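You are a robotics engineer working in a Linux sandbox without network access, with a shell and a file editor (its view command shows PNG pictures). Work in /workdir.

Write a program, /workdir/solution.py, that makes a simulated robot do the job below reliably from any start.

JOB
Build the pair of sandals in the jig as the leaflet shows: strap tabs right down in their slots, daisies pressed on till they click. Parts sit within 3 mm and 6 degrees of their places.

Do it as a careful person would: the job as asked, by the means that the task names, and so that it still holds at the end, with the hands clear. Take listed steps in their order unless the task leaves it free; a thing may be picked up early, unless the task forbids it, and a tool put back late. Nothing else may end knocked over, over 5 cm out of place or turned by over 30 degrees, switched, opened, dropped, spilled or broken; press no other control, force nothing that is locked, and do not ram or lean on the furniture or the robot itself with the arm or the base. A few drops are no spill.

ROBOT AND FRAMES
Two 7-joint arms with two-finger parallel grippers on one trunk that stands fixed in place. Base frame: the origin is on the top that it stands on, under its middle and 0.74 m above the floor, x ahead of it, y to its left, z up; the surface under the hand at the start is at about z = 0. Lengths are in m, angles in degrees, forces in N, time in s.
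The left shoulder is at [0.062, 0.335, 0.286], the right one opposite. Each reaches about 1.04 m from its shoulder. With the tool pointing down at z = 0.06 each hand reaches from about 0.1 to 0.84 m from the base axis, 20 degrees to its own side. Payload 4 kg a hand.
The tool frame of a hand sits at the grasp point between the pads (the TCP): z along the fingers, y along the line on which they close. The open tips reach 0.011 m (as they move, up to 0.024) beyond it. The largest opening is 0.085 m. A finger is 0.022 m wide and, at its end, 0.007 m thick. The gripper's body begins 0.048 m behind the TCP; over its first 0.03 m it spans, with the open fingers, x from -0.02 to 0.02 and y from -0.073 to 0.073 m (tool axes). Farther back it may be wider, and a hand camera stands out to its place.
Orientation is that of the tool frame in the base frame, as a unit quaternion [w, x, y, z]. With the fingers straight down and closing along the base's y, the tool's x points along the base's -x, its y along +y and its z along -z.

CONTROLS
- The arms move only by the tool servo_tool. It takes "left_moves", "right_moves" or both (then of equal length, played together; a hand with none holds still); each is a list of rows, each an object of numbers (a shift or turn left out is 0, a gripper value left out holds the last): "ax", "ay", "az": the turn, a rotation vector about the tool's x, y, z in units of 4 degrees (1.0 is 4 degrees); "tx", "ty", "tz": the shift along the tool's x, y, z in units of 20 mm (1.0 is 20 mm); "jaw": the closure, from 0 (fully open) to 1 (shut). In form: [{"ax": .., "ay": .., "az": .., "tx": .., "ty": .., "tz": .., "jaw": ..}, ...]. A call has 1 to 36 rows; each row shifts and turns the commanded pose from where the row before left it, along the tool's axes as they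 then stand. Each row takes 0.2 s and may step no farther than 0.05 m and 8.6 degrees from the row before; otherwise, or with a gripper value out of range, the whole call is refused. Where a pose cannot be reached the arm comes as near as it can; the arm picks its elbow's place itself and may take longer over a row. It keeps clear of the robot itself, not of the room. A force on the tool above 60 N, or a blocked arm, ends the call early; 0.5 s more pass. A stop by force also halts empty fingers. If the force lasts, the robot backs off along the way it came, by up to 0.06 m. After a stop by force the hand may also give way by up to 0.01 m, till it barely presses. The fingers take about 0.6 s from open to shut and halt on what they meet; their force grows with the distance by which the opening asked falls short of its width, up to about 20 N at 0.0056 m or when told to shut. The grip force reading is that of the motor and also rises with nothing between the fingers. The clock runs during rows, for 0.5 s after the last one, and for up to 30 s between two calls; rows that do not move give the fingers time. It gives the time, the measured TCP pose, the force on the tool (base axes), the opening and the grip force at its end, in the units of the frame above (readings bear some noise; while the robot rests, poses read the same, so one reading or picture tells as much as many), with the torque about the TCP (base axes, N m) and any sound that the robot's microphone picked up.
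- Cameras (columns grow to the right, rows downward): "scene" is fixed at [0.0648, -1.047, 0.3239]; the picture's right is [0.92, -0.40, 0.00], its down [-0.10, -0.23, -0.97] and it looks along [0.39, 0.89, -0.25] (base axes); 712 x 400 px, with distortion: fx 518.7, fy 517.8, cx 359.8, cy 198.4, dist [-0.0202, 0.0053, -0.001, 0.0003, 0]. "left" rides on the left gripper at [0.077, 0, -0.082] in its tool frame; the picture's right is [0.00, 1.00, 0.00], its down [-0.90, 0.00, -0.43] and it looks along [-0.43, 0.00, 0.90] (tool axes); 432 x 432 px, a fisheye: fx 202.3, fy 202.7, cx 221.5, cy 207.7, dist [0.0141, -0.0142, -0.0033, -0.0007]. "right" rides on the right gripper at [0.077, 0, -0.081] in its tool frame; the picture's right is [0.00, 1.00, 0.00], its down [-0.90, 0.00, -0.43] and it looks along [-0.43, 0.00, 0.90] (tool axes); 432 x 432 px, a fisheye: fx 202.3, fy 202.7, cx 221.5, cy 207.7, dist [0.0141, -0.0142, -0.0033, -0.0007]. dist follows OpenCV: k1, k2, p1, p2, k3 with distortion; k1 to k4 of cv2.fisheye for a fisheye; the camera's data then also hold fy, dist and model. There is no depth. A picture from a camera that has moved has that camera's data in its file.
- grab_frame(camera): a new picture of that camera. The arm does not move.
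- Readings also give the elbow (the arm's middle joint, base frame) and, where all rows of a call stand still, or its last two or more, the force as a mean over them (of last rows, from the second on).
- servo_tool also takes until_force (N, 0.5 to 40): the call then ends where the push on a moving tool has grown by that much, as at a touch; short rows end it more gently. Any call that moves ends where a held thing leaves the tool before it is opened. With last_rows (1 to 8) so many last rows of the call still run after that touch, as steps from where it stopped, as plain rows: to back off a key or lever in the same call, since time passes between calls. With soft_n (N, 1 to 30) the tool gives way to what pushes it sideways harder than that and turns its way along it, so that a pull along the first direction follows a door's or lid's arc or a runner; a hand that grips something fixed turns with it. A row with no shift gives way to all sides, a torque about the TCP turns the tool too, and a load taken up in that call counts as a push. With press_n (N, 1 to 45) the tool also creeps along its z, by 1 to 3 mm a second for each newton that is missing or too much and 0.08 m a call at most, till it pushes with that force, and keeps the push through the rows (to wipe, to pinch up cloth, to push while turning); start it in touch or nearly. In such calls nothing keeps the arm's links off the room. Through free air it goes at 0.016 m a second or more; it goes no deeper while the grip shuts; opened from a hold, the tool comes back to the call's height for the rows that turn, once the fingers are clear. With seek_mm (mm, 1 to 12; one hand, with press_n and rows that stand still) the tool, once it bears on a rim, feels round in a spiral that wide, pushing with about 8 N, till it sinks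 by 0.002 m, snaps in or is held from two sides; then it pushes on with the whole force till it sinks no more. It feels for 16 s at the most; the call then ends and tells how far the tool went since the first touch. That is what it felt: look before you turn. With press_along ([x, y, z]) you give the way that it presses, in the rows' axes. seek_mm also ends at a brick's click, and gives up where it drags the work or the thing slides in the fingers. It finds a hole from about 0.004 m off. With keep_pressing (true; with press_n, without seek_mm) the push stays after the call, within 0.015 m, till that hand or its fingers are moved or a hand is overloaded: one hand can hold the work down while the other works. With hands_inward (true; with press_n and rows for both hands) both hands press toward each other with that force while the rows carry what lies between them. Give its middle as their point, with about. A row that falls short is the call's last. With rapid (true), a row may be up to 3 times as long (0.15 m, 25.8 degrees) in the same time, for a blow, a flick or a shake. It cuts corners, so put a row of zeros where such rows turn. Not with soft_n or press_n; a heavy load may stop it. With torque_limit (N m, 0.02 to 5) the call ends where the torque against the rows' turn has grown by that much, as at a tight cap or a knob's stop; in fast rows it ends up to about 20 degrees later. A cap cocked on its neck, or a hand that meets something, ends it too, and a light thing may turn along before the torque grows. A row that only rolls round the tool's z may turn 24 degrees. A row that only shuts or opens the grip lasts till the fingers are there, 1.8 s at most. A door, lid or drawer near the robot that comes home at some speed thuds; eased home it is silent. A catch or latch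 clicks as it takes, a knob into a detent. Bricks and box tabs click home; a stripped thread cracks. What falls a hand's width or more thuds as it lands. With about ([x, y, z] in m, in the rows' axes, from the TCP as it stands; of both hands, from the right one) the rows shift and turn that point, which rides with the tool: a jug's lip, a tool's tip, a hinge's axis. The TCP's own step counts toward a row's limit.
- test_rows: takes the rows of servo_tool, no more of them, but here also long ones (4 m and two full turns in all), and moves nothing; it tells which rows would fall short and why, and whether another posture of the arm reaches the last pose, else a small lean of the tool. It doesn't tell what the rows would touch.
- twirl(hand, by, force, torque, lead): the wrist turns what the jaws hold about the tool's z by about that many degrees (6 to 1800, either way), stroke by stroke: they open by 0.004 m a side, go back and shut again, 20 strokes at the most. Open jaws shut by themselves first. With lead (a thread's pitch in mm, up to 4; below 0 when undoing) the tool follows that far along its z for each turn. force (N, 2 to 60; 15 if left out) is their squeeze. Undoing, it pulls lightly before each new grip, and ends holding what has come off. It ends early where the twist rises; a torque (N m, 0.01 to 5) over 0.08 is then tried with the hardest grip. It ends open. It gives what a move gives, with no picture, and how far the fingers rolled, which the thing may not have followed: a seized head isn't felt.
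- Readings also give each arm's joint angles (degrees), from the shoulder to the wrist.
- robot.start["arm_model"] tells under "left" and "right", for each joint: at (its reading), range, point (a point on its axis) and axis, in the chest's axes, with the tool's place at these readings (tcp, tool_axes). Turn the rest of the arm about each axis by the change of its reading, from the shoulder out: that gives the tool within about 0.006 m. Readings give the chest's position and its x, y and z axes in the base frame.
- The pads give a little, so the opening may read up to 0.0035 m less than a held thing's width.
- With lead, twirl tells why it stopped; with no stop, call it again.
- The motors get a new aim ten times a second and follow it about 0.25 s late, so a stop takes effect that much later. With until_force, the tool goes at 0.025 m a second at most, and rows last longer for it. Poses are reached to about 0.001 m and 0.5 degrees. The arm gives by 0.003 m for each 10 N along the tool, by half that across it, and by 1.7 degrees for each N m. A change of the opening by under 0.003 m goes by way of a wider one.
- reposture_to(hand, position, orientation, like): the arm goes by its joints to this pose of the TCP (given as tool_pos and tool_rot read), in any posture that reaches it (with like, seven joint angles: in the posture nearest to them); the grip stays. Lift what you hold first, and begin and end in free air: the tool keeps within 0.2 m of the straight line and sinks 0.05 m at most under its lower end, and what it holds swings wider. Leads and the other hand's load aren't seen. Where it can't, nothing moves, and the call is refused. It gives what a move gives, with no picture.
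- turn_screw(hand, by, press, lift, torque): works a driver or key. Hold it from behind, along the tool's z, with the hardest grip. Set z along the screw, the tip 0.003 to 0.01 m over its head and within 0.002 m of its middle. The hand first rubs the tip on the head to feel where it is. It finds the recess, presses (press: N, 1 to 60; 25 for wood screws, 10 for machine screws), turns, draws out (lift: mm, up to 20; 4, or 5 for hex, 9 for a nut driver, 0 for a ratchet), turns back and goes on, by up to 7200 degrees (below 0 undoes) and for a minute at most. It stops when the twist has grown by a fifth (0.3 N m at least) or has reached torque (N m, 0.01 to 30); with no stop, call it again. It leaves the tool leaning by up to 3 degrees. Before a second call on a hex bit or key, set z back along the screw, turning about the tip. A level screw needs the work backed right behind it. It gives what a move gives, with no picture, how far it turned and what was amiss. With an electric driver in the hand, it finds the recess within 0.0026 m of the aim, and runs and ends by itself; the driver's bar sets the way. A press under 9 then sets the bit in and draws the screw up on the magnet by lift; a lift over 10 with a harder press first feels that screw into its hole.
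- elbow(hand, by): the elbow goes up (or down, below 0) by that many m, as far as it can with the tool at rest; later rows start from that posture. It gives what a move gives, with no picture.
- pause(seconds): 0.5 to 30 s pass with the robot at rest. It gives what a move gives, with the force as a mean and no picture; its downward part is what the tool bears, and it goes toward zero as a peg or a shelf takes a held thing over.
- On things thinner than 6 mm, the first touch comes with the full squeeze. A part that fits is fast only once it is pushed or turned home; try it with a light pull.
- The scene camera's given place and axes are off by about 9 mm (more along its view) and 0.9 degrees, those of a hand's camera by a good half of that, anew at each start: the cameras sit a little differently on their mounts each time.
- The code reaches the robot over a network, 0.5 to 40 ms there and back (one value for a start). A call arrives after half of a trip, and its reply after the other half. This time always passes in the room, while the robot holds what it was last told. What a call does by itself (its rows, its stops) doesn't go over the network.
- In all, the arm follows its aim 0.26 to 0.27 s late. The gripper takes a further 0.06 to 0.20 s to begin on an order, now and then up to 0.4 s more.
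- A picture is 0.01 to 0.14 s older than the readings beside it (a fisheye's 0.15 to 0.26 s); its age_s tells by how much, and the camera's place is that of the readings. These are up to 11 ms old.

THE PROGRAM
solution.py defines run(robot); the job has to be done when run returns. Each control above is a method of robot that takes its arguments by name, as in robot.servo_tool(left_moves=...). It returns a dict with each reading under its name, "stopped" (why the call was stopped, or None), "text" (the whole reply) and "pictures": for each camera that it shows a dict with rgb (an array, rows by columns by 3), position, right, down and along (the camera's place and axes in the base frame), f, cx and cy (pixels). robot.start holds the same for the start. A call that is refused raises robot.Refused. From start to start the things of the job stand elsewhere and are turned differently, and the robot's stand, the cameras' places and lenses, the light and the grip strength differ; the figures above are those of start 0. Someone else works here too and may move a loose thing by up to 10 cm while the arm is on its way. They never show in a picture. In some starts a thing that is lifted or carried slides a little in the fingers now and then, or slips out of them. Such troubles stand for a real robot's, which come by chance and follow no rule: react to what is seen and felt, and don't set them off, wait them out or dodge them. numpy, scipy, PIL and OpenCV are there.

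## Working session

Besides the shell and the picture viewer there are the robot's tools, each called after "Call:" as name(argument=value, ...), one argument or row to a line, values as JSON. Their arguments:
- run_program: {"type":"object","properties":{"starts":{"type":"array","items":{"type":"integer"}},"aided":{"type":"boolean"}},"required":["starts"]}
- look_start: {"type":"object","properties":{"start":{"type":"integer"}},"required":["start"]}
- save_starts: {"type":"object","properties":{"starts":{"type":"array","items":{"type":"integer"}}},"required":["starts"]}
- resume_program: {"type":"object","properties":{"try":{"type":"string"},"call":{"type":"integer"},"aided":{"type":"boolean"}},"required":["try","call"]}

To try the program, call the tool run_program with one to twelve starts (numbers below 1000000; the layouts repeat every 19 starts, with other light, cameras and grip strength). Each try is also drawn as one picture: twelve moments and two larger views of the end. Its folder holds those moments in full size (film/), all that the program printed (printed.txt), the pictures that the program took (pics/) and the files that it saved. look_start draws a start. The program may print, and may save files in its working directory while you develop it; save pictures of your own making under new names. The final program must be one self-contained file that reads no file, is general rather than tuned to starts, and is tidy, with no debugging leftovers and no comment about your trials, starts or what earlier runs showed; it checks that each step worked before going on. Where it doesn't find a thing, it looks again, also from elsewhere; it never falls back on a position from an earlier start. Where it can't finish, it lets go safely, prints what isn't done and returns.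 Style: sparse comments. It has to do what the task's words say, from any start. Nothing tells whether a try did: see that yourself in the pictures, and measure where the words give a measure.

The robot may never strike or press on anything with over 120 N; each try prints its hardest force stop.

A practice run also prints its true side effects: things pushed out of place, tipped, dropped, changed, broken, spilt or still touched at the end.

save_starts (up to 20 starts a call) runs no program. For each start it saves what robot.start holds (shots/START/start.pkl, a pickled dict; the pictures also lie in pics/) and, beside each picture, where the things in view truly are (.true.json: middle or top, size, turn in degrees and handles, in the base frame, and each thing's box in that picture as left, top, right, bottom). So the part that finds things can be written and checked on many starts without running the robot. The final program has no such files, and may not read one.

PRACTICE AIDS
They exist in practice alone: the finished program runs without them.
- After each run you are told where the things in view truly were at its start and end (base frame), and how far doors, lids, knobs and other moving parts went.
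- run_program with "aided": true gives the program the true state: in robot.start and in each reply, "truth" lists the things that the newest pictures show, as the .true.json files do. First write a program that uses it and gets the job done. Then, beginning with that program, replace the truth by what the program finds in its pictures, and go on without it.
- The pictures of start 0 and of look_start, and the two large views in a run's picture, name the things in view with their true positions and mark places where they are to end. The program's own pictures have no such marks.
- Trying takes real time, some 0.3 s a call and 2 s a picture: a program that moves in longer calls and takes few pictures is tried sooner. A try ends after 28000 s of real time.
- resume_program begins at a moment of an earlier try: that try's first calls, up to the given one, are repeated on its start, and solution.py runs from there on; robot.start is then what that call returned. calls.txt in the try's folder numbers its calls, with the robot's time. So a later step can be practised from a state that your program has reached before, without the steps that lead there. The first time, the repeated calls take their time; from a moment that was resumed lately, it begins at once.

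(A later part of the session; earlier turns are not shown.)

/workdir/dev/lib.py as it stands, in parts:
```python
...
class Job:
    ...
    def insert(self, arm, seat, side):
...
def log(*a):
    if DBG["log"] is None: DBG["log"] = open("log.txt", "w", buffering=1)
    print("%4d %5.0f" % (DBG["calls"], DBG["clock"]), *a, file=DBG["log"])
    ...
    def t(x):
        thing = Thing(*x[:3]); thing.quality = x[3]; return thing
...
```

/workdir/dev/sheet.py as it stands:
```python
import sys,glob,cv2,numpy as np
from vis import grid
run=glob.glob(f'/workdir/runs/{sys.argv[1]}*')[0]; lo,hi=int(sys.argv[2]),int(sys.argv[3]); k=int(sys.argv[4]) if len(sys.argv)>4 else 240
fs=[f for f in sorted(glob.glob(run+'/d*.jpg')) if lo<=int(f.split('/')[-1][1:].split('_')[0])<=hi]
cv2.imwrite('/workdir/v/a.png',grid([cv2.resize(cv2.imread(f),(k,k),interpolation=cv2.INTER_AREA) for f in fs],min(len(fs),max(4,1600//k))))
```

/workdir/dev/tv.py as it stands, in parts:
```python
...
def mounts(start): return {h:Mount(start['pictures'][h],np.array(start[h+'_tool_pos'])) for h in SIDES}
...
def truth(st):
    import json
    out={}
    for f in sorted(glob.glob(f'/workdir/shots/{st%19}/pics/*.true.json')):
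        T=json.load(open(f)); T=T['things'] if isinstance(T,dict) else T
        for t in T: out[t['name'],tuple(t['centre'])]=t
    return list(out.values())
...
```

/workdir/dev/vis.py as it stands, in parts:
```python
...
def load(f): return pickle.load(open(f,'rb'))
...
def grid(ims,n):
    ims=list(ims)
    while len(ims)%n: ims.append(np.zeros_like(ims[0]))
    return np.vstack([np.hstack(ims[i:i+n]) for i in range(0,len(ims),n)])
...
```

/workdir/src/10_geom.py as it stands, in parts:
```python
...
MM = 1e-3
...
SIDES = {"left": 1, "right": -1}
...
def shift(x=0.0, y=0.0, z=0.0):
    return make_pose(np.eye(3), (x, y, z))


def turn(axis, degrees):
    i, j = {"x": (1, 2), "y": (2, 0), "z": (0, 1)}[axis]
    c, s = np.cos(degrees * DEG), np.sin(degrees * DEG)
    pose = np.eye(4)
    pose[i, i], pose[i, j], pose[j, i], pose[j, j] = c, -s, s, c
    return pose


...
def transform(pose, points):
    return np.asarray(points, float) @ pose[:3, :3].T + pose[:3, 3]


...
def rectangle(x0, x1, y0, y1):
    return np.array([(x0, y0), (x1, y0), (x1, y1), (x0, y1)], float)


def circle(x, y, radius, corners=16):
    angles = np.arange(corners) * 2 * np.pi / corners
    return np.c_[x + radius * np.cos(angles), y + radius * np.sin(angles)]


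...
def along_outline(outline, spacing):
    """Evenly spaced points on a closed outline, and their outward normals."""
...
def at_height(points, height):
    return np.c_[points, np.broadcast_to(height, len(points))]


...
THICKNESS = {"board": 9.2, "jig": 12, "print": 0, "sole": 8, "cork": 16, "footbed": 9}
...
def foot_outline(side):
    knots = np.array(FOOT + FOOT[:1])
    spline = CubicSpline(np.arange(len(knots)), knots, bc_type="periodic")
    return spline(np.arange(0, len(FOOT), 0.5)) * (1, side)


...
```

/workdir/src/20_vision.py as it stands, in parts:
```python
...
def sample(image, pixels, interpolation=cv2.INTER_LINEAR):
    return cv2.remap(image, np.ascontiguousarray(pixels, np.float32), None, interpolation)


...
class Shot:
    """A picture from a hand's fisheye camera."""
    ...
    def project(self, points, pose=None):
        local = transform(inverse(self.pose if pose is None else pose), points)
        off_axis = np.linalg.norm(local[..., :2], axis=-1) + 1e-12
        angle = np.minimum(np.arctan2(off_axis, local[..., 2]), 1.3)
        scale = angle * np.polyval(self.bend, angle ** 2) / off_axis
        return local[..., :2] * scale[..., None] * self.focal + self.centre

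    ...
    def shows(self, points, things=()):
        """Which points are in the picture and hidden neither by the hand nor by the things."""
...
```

```bash
cd /workdir && ./S 013 40; n=$(grep "===== daisy 1" runs/013_start26/log.txt | awk '{print $1}'); ./L 013_start26 $n $((n+125)); ./L 013_start40 84 135
```

```text
## 013_start26 L7 786 1041 clicks 0 Stopped: the daisy is not to be found. Not done: right daisy.
   438 daisL grip q0.08; 438 daisL SETBACK the daisy sits oddly in the fingers; 439 daisL grip q0.08; 456 daisL grip q0.34; 456 daisL SETBACK the daisy sits oddly in the fingers; 481 daisL grip q0.06; 481 daisL SETBACK the daisy sits oddly in the fingers; 482 daisL grip q0.08; 511 daisL SEEK; 512 daisL the left tool went since the first touch: [0.0005, -0.0008, -0.0038] heard: snap stopped i; 545 daisR grip q0.05; 545 daisR SETBACK the daisy sits oddly in the fingers; 546 daisR grip q0.06; 563 daisR grip q0.04; 563 daisR SETBACK the daisy sits oddly in the fingers; 564 daisR grip q0.02; 575 daisR regrasp 30->30; 587 daisR unwind; 612 daisR grip q0.25; 612 daisR SETBACK the daisy sits oddly in the fingers; 613 daisR grip q0.10; 655 daisR SETBACK the left hand has no view of the daisy; 683 daisR locate q0.10; 694 daisR unwind; 701 daisR unwind; 709 daisR unwind; 717 daisR locate q0.13; 717 daisR SETBACK the daisy is not to be found; 721 daisR unwind; 752 daisR locate q0.18; 758 daisR locate q0.13; 767 daisR unwind; 774 daisR unwind; 782 daisR unwind; 784 daisR SETBACK the daisy is not to be found
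## 013_start40 L2 189 274 clicks 0 , left cork, right cork, left footbed, right footbed, left toe strap, right toe strap, left instep strap, right instep strap, left daisy, right daisy.
   49 soleL unwind; 88 soleL rise 2.5; 94 soleL rise 2.6; 100 soleL SETBACK the left hand cannot get at the sole; 137 soleL rise 2.4; 145 soleR SETBACK the right hand cannot get at the sole; 152 soleR SETBACK the right hand cannot get at the sole; 156 soleR unwind; 157 soleR SETBACK the right hand has no clear way; 160 soleR unwind; 164 soleR unwind; 168 soleR unwind; 169 soleR SETBACK the right hand has no clear way; 172 soleR unwind; 176 soleR unwind; 180 soleR unwind; 181 soleR SETBACK the right hand has no clear way; 184 soleR unwind; 185 soleR SETBACK the right hand has no clear way; 188 soleR unwind
 422 546 seated rise 0.1 instep strap [328.5 -167.2 40.9] yaw -179.8 lean 0.1 d [ 0.9 0.7 -0.1 -0. 0.1 0.2] q 0.84
 422 546 ===== daisy 1
 424 550 KEYS {"right joints allow a turn about the tool's z of": [240.0, -240.0]}
 430 556 locate daisy [483.3 3.3 9.0] yaw 24.9 lean 0.0 d [-1.5 -1.8 0.4 -2.5 2.7 -1.1] q 0.89
 430 556 grasp cost 0.0 tilt 0->0 open 45 3
 433 558 hover daisy [483.3 3.2 9.0] yaw 25.2 lean 0.1 d [ 0. -0.1 0. -0. 0.1 0.3] q 0.83
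 436 564 width 0.0285 0.027 off -0.5 -0.1
 438 566 grip [-1.1 0. -0.2 -0. -0. -0. ] q 0.08
 438 566 SETBACK the daisy sits oddly in the fingers
 439 566 grip [-1. 0. -0.2 -0.1 -0. 0.1] q 0.08
 440 568 KEYS {'stopped in row 4 (left hand)': "the force on the tool changed by as much as was asked; the commanded pose now lies on the row's line, as far along as the tool got"}
 440 568 . left 8 {'until_force': 2.5} err 33.8 0.1 [483.2 2.4 33.8] F [-1. 1. -0.4] w 28.5 stopped in row 4: touch
 448 575 locate daisy [484.0 2.3 9.1] yaw 25.6 lean 0.0 d [ 0.3 -0. 0.5 0.3 0. 0.5] q 0.90
 448 575 grasp cost 0.0 tilt 0->0 open 45 4
 451 580 hover daisy [483.7 2.0 9.2] yaw 25.3 lean 0.1 d [-0.4 -0.3 0. 0.1 0.1 -0.3] q 0.87
 454 586 width 0.0283 0.027 off 0.4 -0.4
 456 587 grip [ 0.1 0. -0.7 0.1 -0.2 0.1] q 0.34
 456 587 SETBACK the daisy sits oddly in the fingers
 457 587 grip [ 0.4 0. -0.8 -0. -0.4 0.1] q 0.51
 460 590 grip [ 0.4 0. -0.6 -0. -0.3 0.2] q 0.60
 462 592 KEYS {'stopped in row 5 (left hand)': "the force on the tool changed by as much as was asked; the commanded pose now lies on the row's line, as far along as the tool got"}
 462 592 . left 7 {'until_force': 2.5} err 3.9 0.4 [322.7 132. 34.1] F [ 0. -0.1 0. ] w 28.3 stopped in row 5: touch
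 469 605 KEYS {"right joints allow a turn about the tool's z of": [190.0, -250.0]}
 472 608 KEYS {"right joints allow a turn about the tool's z of": [270.0, -220.0]}
 473 608 locate daisy [323.2 132.4 10.1] yaw 20.0 lean 0.0 d [-0.1 1. -0.1 0.3 0.2 -0. ] q 0.88
 473 608 grasp cost 0.0 tilt 0->0 open 45 4
 475 610 KEYS {"right joints allow a turn about the tool's z of": [200.0, -240.0]}
 476 610 hover daisy [323.3 132.5 10.1] yaw 20.5 lean 0.1 d [ 0.1 0.1 0. -0.1 0.1 0.5] q 0.84
 477 614 KEYS {"right joints allow a turn about the tool's z of": [200.0, -240.0]}
 478 615 KEYS {"right joints allow a turn about the tool's z of": [200.0, -240.0]}
 479 617 KEYS {"right joints allow a turn about the tool's z of": [200.0, -240.0]}
 479 617 width 0.0285 0.027 off 0.2 0.3
 480 618 KEYS {"right joints allow a turn about the tool's z of": [200.0, -240.0]}
 481 618 grip [-0.8 0. -0.1 -0. 0. 0.1] q 0.06
 481 618 SETBACK the daisy sits oddly in the fingers
 482 618 grip [-0.7 0.1 -0.1 -0. 0. 0.2] q 0.08
 483 620 KEYS {"right joints allow a turn about the tool's z of": [200.0, -240.0], 'stopped in row 4 (right hand)': "the force on the tool changed by as much as was asked; the commanded pose now lies on the row's line, a
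 483 620 . right 8 {'until_force': 2.5} err 34.6 0.2 [323.5 133.4 34.6] F [-0.4 0.2 1.6] w 28.5 stopped in row 4: touch
 484 621 KEYS {"right joints allow a turn about the tool's z of": [200.0, -240.0]}
 485 623 KEYS {"right joints allow a turn about the tool's z of": [200.0, -240.0]}
 487 628 KEYS {"right joints allow a turn about the tool's z of": [240.0, -240.0]}
 493 634 locate daisy [321.9 132.7 9.5] yaw 20.2 lean 0.0 d [-1.2 -0.5 -0.3 0.2 -0.4 -0.4] q 0.86
 493 634 grasp cost 0.0 tilt 0->0 open 45 4
 496 636 hover daisy [321.8 132.8 9.6] yaw 20.1 lean 0.0 d [-0.2 0.1 0. 0. 0. -0.1] q 0.90
 499 642 width 0.0283 0.027 off 0.4 -0.1
 501 644 grip [ 1.1 0.2 -1. -0.1 -0.3 0.2] q 0.57
 504 646 grip [ 0.5 -0. -0.9 0.1 -0.3 0.2] q 0.67
 504 646 base toe strap [377.3 -53.4 40.7] yaw -178.8 lean 0.0 d [-0.1 0.5 0. 0. -0. 0.3] q 0.80
 508 649 grip [ 0.3 -0.1 -0.7 0.2 -0.4 -0. ] q 0.66
 510 651 at [ 0. -0.2 7. -0.4 -0. 0. ] [ 1. 0.1 -0.1]
 511 652 KEYS {'stopped in row 3 (left hand)': "the force on the tool changed by as much as was asked; the commanded pose now lies on the row's line, as far along as the tool got"}
 511 652 . left 6 {'until_force': 5} err 10.2 0.4 [376.2 -52.3 115.2] F [ 0.1 -1. 1.3] w 28.3 stopped in row 3: touch
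 511 652 at [ 0.2 -0.5 6.2 -0.4 -0. 0. ] [ 0.1 -1. 1.3]
 511 652 SEEK
 512 656 KEYS {'the left tool went since the first touch': [0.0005, -0.0008, -0.0038], 'heard': 'snap', 'stopped in row 4 (left hand)': 'it sank and bears again, or is held from two sides; the commanded pose is now the m
 512 656 . left 4 {'press_n': 12, 'seek_mm': 3} err 4.3 0.6 [376.8 -53.1 111. ] F [-0.1 0.5 1.4] w 28.3 the left tool went since the first touch: [0.0005, -0.0008, -0.0038] heard: snap stopped in row 4: it sank and bears
 512 656 at [ 0.6 -1.4 2. -0.7 0.5 -0.1] [-0.1 0.5 1.4]
 513 658 at [ 0.9 -1.8 1.7 -1. 0.5 -0.2] [-0.4 0.7 6. ]
 514 659 at [ 1.2 -2.6 1.5 -1.1 0.5 -0.1] [-0.6 1.4 9.6]
 515 661 at [ 1.6 -2.7 1.4 -1.1 0.4 -0.1] [-1.6 2.1 14.6]
 516 663 at [ 2. -2.9 1.2 -1. 0.2 -0.1] [-3.3 4.1 20.5]
 517 664 at [ 2.7 -3.2 0.8 -1.2 -0.1 -0.1] [-2.5 4. 23.9]
 518 667 at [ 3.5 -3.9 -1.2 -1.1 -0.3 -0.2] [-1.6 3.9 30.6]
 519 668 KEYS {'heard': 'pop'}
 519 668 . left 5 err 12.8 0.6 [379.2 -55. 108.2] F [-0.3 -0.8 7.8] w 28.2 heard: pop
 521 670 KEYS {'heard': 'snap'}
 521 670 . left 3 err 1.5 0.1 [377.7 -53.5 108.2] F [ 0.6 -0.2 0.8] w 28.2 heard: snap
 529 677 seated rise 0.1 daisy [376.9 -53.5 86.5] yaw 23.7 lean 0.0 d [-0.4 -0.1 0.1 0. -0. -0.1] q 0.68
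 529 677 ===== daisy -1
 533 684 KEYS {"right joints allow a turn about the tool's z of": [210.0, -270.0]}
 536 687 KEYS {"right joints allow a turn about the tool's z of": [260.0, -230.0]}
 537 687 locate daisy [434.6 -408.5 9.7] yaw 26.9 lean 0.0 d [ 1.3 -1.2 1.5 -3. -2.7 -0.6] q 0.81
 537 687 grasp cost 0.0 tilt 0->0 open 45 5
 539 689 KEYS {"right joints allow a turn about the tool's z of": [260.0, -220.0]}
 540 689 hover daisy [434.5 -408.3 9.8] yaw 26.9 lean 0.1 d [-0.1 0.2 0. 0. 0.1 -0. ] q 0.87
 541 692 KEYS {"right joints allow a turn about the tool's z of": [260.0, -220.0]}
 542 694 KEYS {"right joints allow a turn about the tool's z of": [260.0, -220.0]}
 543 695 KEYS {"right joints allow a turn about the tool's z of": [260.0, -220.0]}
 543 695 width 0.0286 0.027 off 0.4 0.1
 544 697 KEYS {"right joints allow a turn about the tool's z of": [260.0, -220.0]}
 545 697 grip [-0.4 0. -0.1 -0. -0. -0. ] q 0.05
 545 697 SETBACK the daisy sits oddly in the fingers
 546 697 grip [-0.3 0. -0. -0. -0. -0. ] q 0.06
 547 699 KEYS {"right joints allow a turn about the tool's z of": [260.0, -220.0], 'stopped in row 4 (right hand)': "the force on the tool changed by as much as was asked; the commanded pose now lies on the row's line, a
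 547 699 . right 8 {'until_force': 2.5} err 34.8 0.2 [ 434.4 -407.6 34.8] F [-0.8 -0.6 0.3] w 28.6 stopped in row 4: touch
 88 160 seated rise 2.5 sole [287.8 -54.4 19.3] yaw 0.7 lean 0.0 d [-0.6 -0.6 -2.4 0. -0. 0.3] q 0.88
 94 164 seated rise 2.6 sole [288.3 -54.8 19.1] yaw 0.5 lean 0.0 d [-0.1 -1. -2.6 -0. 0. 0. ] q 0.87
 100 170 locate sole [288.7 -55.2 19.5] yaw 0.6 lean 2.1 d [-0.3 -1.1 0.1 2.2 -0. 0.2] q 0.89
 100 170 SETBACK the left hand cannot get at the sole
 107 177 locate sole [288.4 -54.9 19.5] yaw 0.4 lean 0.9 d [-0.3 0.3 0.1 -1.2 0.1 -0.2] q 0.87
 107 177 grasp cost 0.1 tilt 1->0 open 75 0
 110 181 hover sole [288.3 -54.3 19.4] yaw 0.5 lean 1.0 d [-0.1 0.6 -0.2 0. 0.1 0.1] q 0.87
 113 187 width 0.0568 0.057 off -0.4 -3.6
 115 188 grip [ 1. 0.4 0.6 -0.7 -0.2 0.3] q 0.94
 118 190 grip [-0.3 -0.1 -0.1 -0.2 0.2 -0.1] q 0.93
 118 190 base print [288.1 -54.0 21.7] yaw 0.6 lean 0.0 d [-0.4 -0.2 -0. 0. -0. 0.1] q 0.69
 122 194 grip [ 0.3 0.1 0.2 -0.2 -0.3 0.1] q 0.93
 126 197 at [-0.4 -1.1 9.5 0.1 0. -0.1] [ 0.2 0.7 -0.6]
 127 198 KEYS {'stopped in row 6 (left hand)': "the force on the tool changed by as much as was asked; the commanded pose now lies on the row's line, as far along as the tool got"}
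 127 198 . left 7 {'until_force': 5} err 5.0 0.2 [260.7 -50.6 47.6] F [ 1. -0.6 -0.3] w 56.8 stopped in row 6: touch
 127 198 at [ 1.1 -0.1 0.8 0.1 0.1 -0.1] [ 1. -0.6 -0.3]
 127 198 at [ 1.1 -0.1 0.8 0.1 0.1 -0.1] [ 1. -0.6 -0.3]
 128 201 at [ 1.6 -0.8 -2.4 -0. -0.1 -0.1] [-1.2 2.1 12.3]
```

```bash
cd /workdir && sed -i '/log("KEYS"/d' src/90_dbg.py && sed -i '/KEYS/d' runs/013*/log.txt && ./L 013_start40 1 88; ./L 013_start40 129 160;  python3 dev/sheet.py 013_start40 50 150
```

```text
 2 9 . left UNWIND err 0.4 0.3 [449.8 400. 300.4] F [-0.2 -1.1 0.4] w 85.3 
 6 20 . right UNWIND err 0.2 0.2 [ 449.9 -400.1 299.8] F [ 0. -0.6 1.1] w 85.1 
 8 21 jig [287.2 -106.8 9.2] yaw -0.5 lean 0.0 0.9278137520934236
 9 21 TEST every row is in reach
 18 42 calibrated [289.0 -110.3 7.8] yaw 0.3 lean 0.0 0.8872725077721612
 37 72 calibrated [289.2 -109.5 9.8] yaw 0.2 lean 0.0 0.9546908410494981
 46 83 furniture ['[295.9 -109.7 -0.0] yaw -0.8 lean 0.0', '[452.5 -95.0 0.0] yaw -12.0 lean 0.0', '[498.4 -112.7 -0.0] yaw -0.8 lean 0.0']
 46 83 survey sole [(-1, '[293.8 -294.2 8.7] yaw 0.6 lean 1.3', '0.95'), (1, '[294.3 179.1 9.4] yaw 0.3 lean 0.2', '0.92'), (1, '[275.8 -296.6 1.3] yaw -1.1 lean 12.6', '0.41')]
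 46 83 survey cork [(-1, '[388.3 -568.9 7.8] yaw 16.9 lean 9.4', '0.81'), (1, '[293.2 74.6 8.3] yaw 0.3 lean 0.2', '0.77'), (-1, '[315.1 77.8 8.1] yaw -3.0 lean 1.0', '0.23')]
 46 83 survey footbed [(-1, '[223.3 -398.1 8.7] yaw 179.5 lean 0.3', '0.89'), (1, '[270.2 331.5 9.2] yaw -160.6 lean 0.2', '0.77'), (1, '[204.1 -397.0 3.9] yaw -175.2 lean 12.5', '0.26')]
 46 83 survey toe strap [(0, '[509.1 -372.2 3.4] yaw 132.5 lean 11.4', '0.67'), (0, '[508.1 261.6 0.8] yaw -12.4 lean 6.4', '0.65')]
 46 83 survey instep strap [(0, '[365.6 -431.8 7.8] yaw 71.5 lean 0.2', '0.76'), (0, '[459.0 105.5 9.3] yaw -1.0 lean 5.8', '0.59'), (0, '[518.5 292.8 29.9] yaw 164.1 lean 88.9', '0.19')]
 46 83 survey daisy [(0, '[425.3 -322.6 6.7] yaw -1.0 lean 2.1', '0.86'), (0, '[511.5 37.0 11.0] yaw -140.6 lean 177.4', '0.22'), (0, '[182.6 -150.9 21.0] yaw -104.9 lean 174.8', '0.20')]
 46 83 ===== sole 1
 49 120 . right UNWIND err 0.6 0.1 [ 419.9 -631.1 220.4] F [ 0.4 0.2 -0.2] w 85.1 
 58 129 locate sole [294.3 178.8 7.6] yaw 0.3 lean 0.9 d [-0. -0.3 -1.8 0.9 -0.2 -0. ] q 0.96
 58 129 grasp cost 0.9 tilt 10->10 open 75 0
 61 131 hover sole [294.3 179.3 7.7] yaw 0.2 lean 0.7 d [ 0. 0.5 0.1 -0.2 0.1 -0.1] q 0.96
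 64 138 width 0.0564 0.057 off -0.8 -0.1
 66 139 grip [ 0.3 0.4 1.2 -0.6 -0.1 0.4] q 0.93
 69 141 grip [-0.1 -0. 0.1 -0.2 0. -0. ] q 0.92
 69 141 base print [288.4 -53.8 21.7] yaw 0.5 lean 0.0 d [-0.6 0.3 -0. 0. -0. 0.2] q 0.76
 73 145 grip [ 0.1 0. 0.2 0.1 -0.2 0. ] q 0.94
 77 148 at [ 0.4 -0.7 10.5 -0.1 0. -0.2] [-0.1 0. -1.4]
 78 150 at [ 0.6 -0.2 -2.3 -0.1 0.1 -0.1] [ 2.7 -0.6 1.6]
 78 150 at [ 0.6 -0.2 -2.3 -0.1 0.1 -0.1] [ 2.7 -0.6 1.6]
 79 152 at [ 0.6 -0.3 -2.3 -0.1 0.1 -0.1] [ 0.5 1.9 12.2]
 88 160 seated rise 2.5 sole [287.8 -54.4 19.3] yaw 0.7 lean 0.0 d [-0.6 -0.6 -2.4 0. -0. 0.3] q 0.88
 137 209 seated rise 2.4 sole [288.0 -54.9 19.5] yaw 1.0 lean 0.1 d [-0. -0.9 -2.3 0. -0.1 0.4] q 0.85
 137 209 ===== sole -1
 145 219 locate sole [293.9 -294.5 9.0] yaw 0.2 lean 0.4 d [ 0.2 -0.2 0.3 -0.6 -0.9 -0.4] q 0.96
 145 219 SETBACK the right hand cannot get at the sole
 152 231 locate sole [293.9 -294.5 9.0] yaw 0.1 lean 0.5 d [-0. -0.1 0. 0.1 0.1 -0.1] q 0.96
 152 231 SETBACK the right hand cannot get at the sole
 156 238 . right UNWIND err 0.5 0.4 [ 420. -234.1 219.8] F [-0.3 0.4 0.8] w 85.1 
 157 239 SETBACK the right hand has no clear way
 160 243 . right UNWIND err 0.2 0.3 [ 419.8 -234. 219.9] F [0.1 0.3 0.2] w 85.1 
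```

View /workdir/v/a.png

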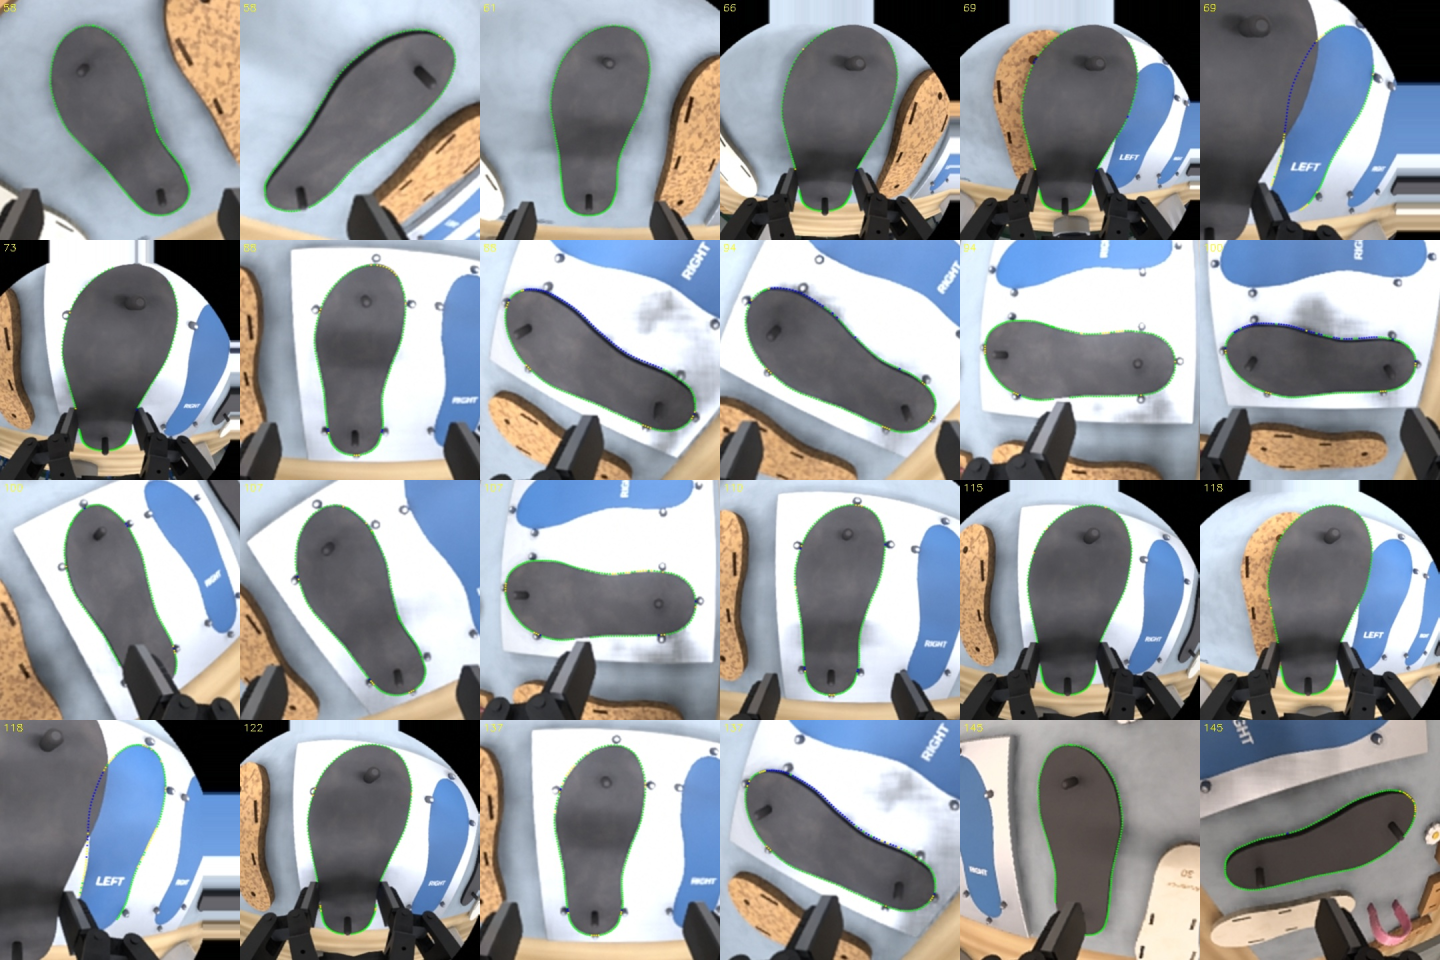

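Call:
save_starts(
  starts=[40,41,42,43,44,45,46,47,48,49,50,51,52,53,54,55,56,57,58,59],
)

```text
shots/40: start.pkl, pics/000_scene.true.json, pics/000_right.true.json, pics/000_left.true.json
shots/41: start.pkl, pics/000_scene.true.json, pics/000_right.true.json, pics/000_left.true.json
shots/42: start.pkl, pics/000_scene.true.json, pics/000_right.true.json, pics/000_left.true.json
shots/43: start.pkl, pics/000_scene.true.json, pics/000_right.true.json, pics/000_left.true.json
shots/44: start.pkl, pics/000_scene.true.json, pics/000_right.true.json, pics/000_left.true.json
shots/45: start.pkl, pics/000_scene.true.json, pics/000_right.true.json, pics/000_left.true.json
shots/46: start.pkl, pics/000_scene.true.json, pics/000_right.true.json, pics/000_left.true.json
shots/47: start.pkl, pics/000_scene.true.json, pics/000_right.true.json, pics/000_left.true.json
shots/48: start.pkl, pics/000_scene.true.json, pics/000_right.true.json, pics/000_left.true.json
shots/49: start.pkl, pics/000_scene.true.json, pics/000_right.true.json, pics/000_left.true.json
shots/50: start.pkl, pics/000_scene.true.json, pics/000_right.true.json, pics/000_left.true.json
shots/51: start.pkl, pics/000_scene.true.json, pics/000_right.true.json, pics/000_left.true.json
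shots/52: start.pkl, pics/000_scene.true.json, pics/000_right.true.json, pics/000_left.true.json
shots/53: start.pkl, pics/000_scene.true.json, pics/000_right.true.json, pics/000_left.true.json
shots/54: start.pkl, pics/000_scene.true.json, pics/000_right.true.json, pics/000_left.true.json
shots/55: start.pkl, pics/000_scene.true.json, pics/000_right.true.json, pics/000_left.true.json
shots/56: start.pkl, pics/000_scene.true.json, pics/000_right.true.json, pics/000_left.true.json
shots/57: start.pkl, pics/000_scene.true.json, pics/000_right.true.json, pics/000_left.true.json
shots/58: start.pkl, pics/000_scene.true.json, pics/000_right.true.json, pics/000_left.true.json
shots/59: start.pkl, pics/000_scene.true.json, pics/000_right.true.json, pics/000_left.true.json
```

```bash
cd /workdir && cat > /tmp/a.py <<'E'
import sys; sys.path.insert(0,'/workdir/dev')
from tv import *
ims=[];R=[]
for st in list(range(19))+list(range(40,60)):
    s0=load(f'/workdir/shots/{st}/start.pkl'); M=mounts(s0); T=truth(st)
    j=[t for t in T if 'jig' in t['name']][0]; J=shift(*j['centre'][:2])@turn('z',j['yaw']+90)@shift(.003)
    for h in SIDES:
        s=Shot(s0['pictures'][h],M[h],.085)
        def med(P):
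            P=transform(J,P); P=P[s.shows(P)]
            return np.median(sample(s.rgb,s.project(P)[None])[0],0) if len(P)>10 else np.full(3,np.nan)
        b=med(at_height(along_outline(rectangle(-100,150,-140,140)*MM,.005)[0],.009)[:-56])
        p=med(at_height(np.vstack([(foot_outline(k)*.5+(0,55*k))*MM for k in (1,-1)]),.021))
        R.append(np.r_[st,b,np.log(b[[0,2]]+6)-np.log(b[1]+6),np.log(p+6)-np.log(b+6)-np.log((p[1]+6)/(b[1]+6))*np.array([1,0,1])])
        if st>=40: ims.append(cv2.resize(s.rgb[...,::-1].astype(np.uint8),(160,160),interpolation=cv2.INTER_AREA))
R=np.array(R); print(np.nanpercentile(R,[0,5,25,50,75,95,100],axis=0)[:,1:]); print(R[R[:,0]==40])
cv2.imwrite('v/a.png',grid(ims,10))
E
python3 /tmp/a.py
```

```text
[[132.41 123.75 114.73  -0.13  -0.18  -0.38  -0.4    0.24]
 [134.32 140.56 130.92  -0.08  -0.09  -0.33  -0.38   0.25]
 [148.23 151.63 151.42  -0.06  -0.04  -0.29  -0.34   0.27]
 [159.48 165.82 165.27  -0.03  -0.    -0.27  -0.3    0.28]
 [178.62 179.49 179.25  -0.01   0.02  -0.24  -0.26   0.29]
 [196.32 202.84 201.17   0.03   0.05  -0.22  -0.22   0.32]
 [206.   221.23 238.75   0.1    0.07  -0.22  -0.15   0.51]]
[[ 40.   206.   221.23 238.75  -0.07   0.07  -0.29  -0.29   0.28]
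 [ 40.   190.47 187.35 186.33   0.02  -0.01  -0.3   -0.36   0.29]]
```

View /workdir/v/a.png

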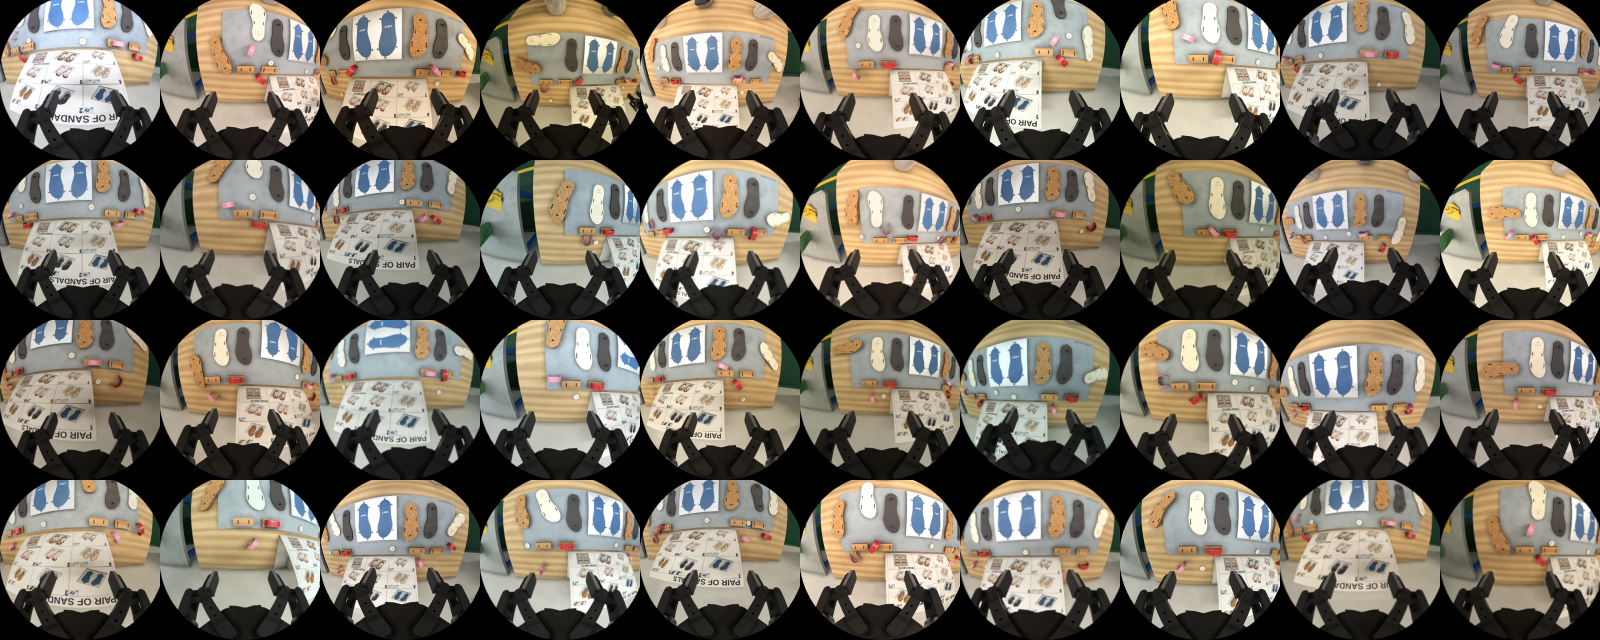

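```bash
cd /workdir && cat > /tmp/a.py <<'E'
import sys; sys.path.insert(0,'/workdir/dev')
from tv import *
from collections import defaultdict
def grey(px):
    L=np.log(px.reshape(-1,3)+6); L=L[L[:,1]>np.median(L[:,1])-0.5]; o=np.argsort(L[:,0]-L[:,2]); return np.median(L[o[len(o)//5:len(o)//2]],0)
def tn(rgb,g):
    r,gr,b=np.moveaxis(np.log(rgb+6)-g,-1,0); return np.stack([r-gr+.65*(b-gr),gr-b,gr],-1)
D=defaultdict(list)
for st in list(range(19))+list(range(40,60)):
    s0=load(f'/workdir/shots/{st}/start.pkl'); M=mounts(s0); T=truth(st)
    j=[t for t in T if 'jig' in t['name']][0]; J=shift(*j['centre'][:2])@turn('z',j['yaw']+90)@shift(.003)
    B=shift(*[t for t in T if 'board' in t['name']][0]['centre'][:2])
    for h in SIDES:
        s=Shot(s0['pictures'][h],M[h],.085)
        def px(P):
            P=P[s.shows(P)]; return sample(s.rgb,s.project(P)[None])[0] if len(P)>10 else None
        ring=px(transform(J,at_height(along_outline(rectangle(-140,134,-137,137)*MM,.005)[0],.009)))
        if ring is None: continue
        g=grey(ring); x,y=s.centre.astype(int); g0=grey(s.rgb[y-140:y+20,x-150:x+150])
        D['world'].append(tn(np.exp(g0)-6,g)); D['oldlevel'].append([0,0,M[h].levels[0]-g[1]])
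        def add(k,P):
            p=px(P)
            if p is not None: D[k].append(np.median(tn(p,g),0))
        add('print',transform(J,at_height(np.vstack([(foot_outline(k)*.5+(0,55*k))*MM for k in (1,-1)]),.021)))
        add('plate',transform(J,np.array([(x,0,.021) for x in np.linspace(-.1,.02,30)])))
        for y in (-.3,.3):
            add('wood far',transform(B,np.array([(x,y,0) for x in np.linspace(.25,.36,30)])))
            add('board far',transform(B,np.array([(x,y*1.4,.009) for x in np.linspace(0,.15,30)])))
        add('wood near',transform(B,np.array([(-.2,y,0) for y in np.linspace(-.3,.3,60)])))
        for t in T:
            for k in ('sole','cork','footbed'):
                if k in t['name'] and t['tilt']<3: add(k,transform(shift(*t['centre'][:2],t['foot_top_z'][0])@turn('z',t['yaw']+90),at_height(foot_outline(1)*(.8,.3)*MM,THICKNESS[k]*MM)))
            if 'daisy' in t['name']:
                add('petal',at_height(circle(*t['centre'][:2],.009),t['centre'][2]+.003))
for k,v in D.items(): print('%-10s'%k,len(v),*np.percentile(v,[0,5,50,95,100],axis=0).T)
E
python3 /tmp/a.py
```

```text
world      78 [-0.01 -0.01  0.    0.03  0.04] [-0.01 -0.    0.01  0.05  0.24] [-0.13 -0.12 -0.02  0.14  0.24]
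oldlevel   78 [0. 0. 0. 0. 0.] [0. 0. 0. 0. 0.] [-0.21 -0.17 -0.08 -0.01  0.03]
print      77 [-0.13 -0.11 -0.08 -0.05 -0.05] [-0.32 -0.31 -0.28 -0.25 -0.23] [-0.41 -0.39 -0.32 -0.25 -0.18]
plate      73 [-0.02  0.01  0.03  0.06  0.07] [-0.05 -0.03  0.    0.04  0.08] [0.12 0.19 0.31 0.45 0.52]
wood far   147 [-0.02 -0.02  0.02  0.04  0.04] [0.03 0.05 0.16 0.37 0.39] [-1.13 -0.31 -0.05  0.24  0.28]
board far  113 [-0.01 -0.01  0.    0.04  0.44] [-0.03 -0.    0.01  0.12  0.42] [-0.64 -0.29 -0.08  0.05  0.17]
wood near  43 [-0.06 -0.03 -0.01  0.01  0.03] [0.23 0.28 0.3  0.33 0.34] [-0.08 -0.05  0.07  0.15  0.17]
sole       131 [0.03 0.05 0.06 0.07 0.08] [0.01 0.03 0.04 0.05 0.05] [-0.96 -0.86 -0.73 -0.65 -0.53]
cork       83 [0.02 0.03 0.05 0.06 0.07] [0.37 0.39 0.41 0.43 0.44] [-0.26 -0.23 -0.15 -0.07 -0.05]
footbed    81 [-0.05 -0.04  0.01  0.03  0.05] [-0.04  0.03  0.11  0.14  0.14] [0.14 0.2  0.31 0.39 0.46]
petal      143 [-0.05 -0.    0.01  0.03  0.14] [0.   0.01 0.06 0.23 0.33] [-0.22 -0.1   0.17  0.33  0.36]
```

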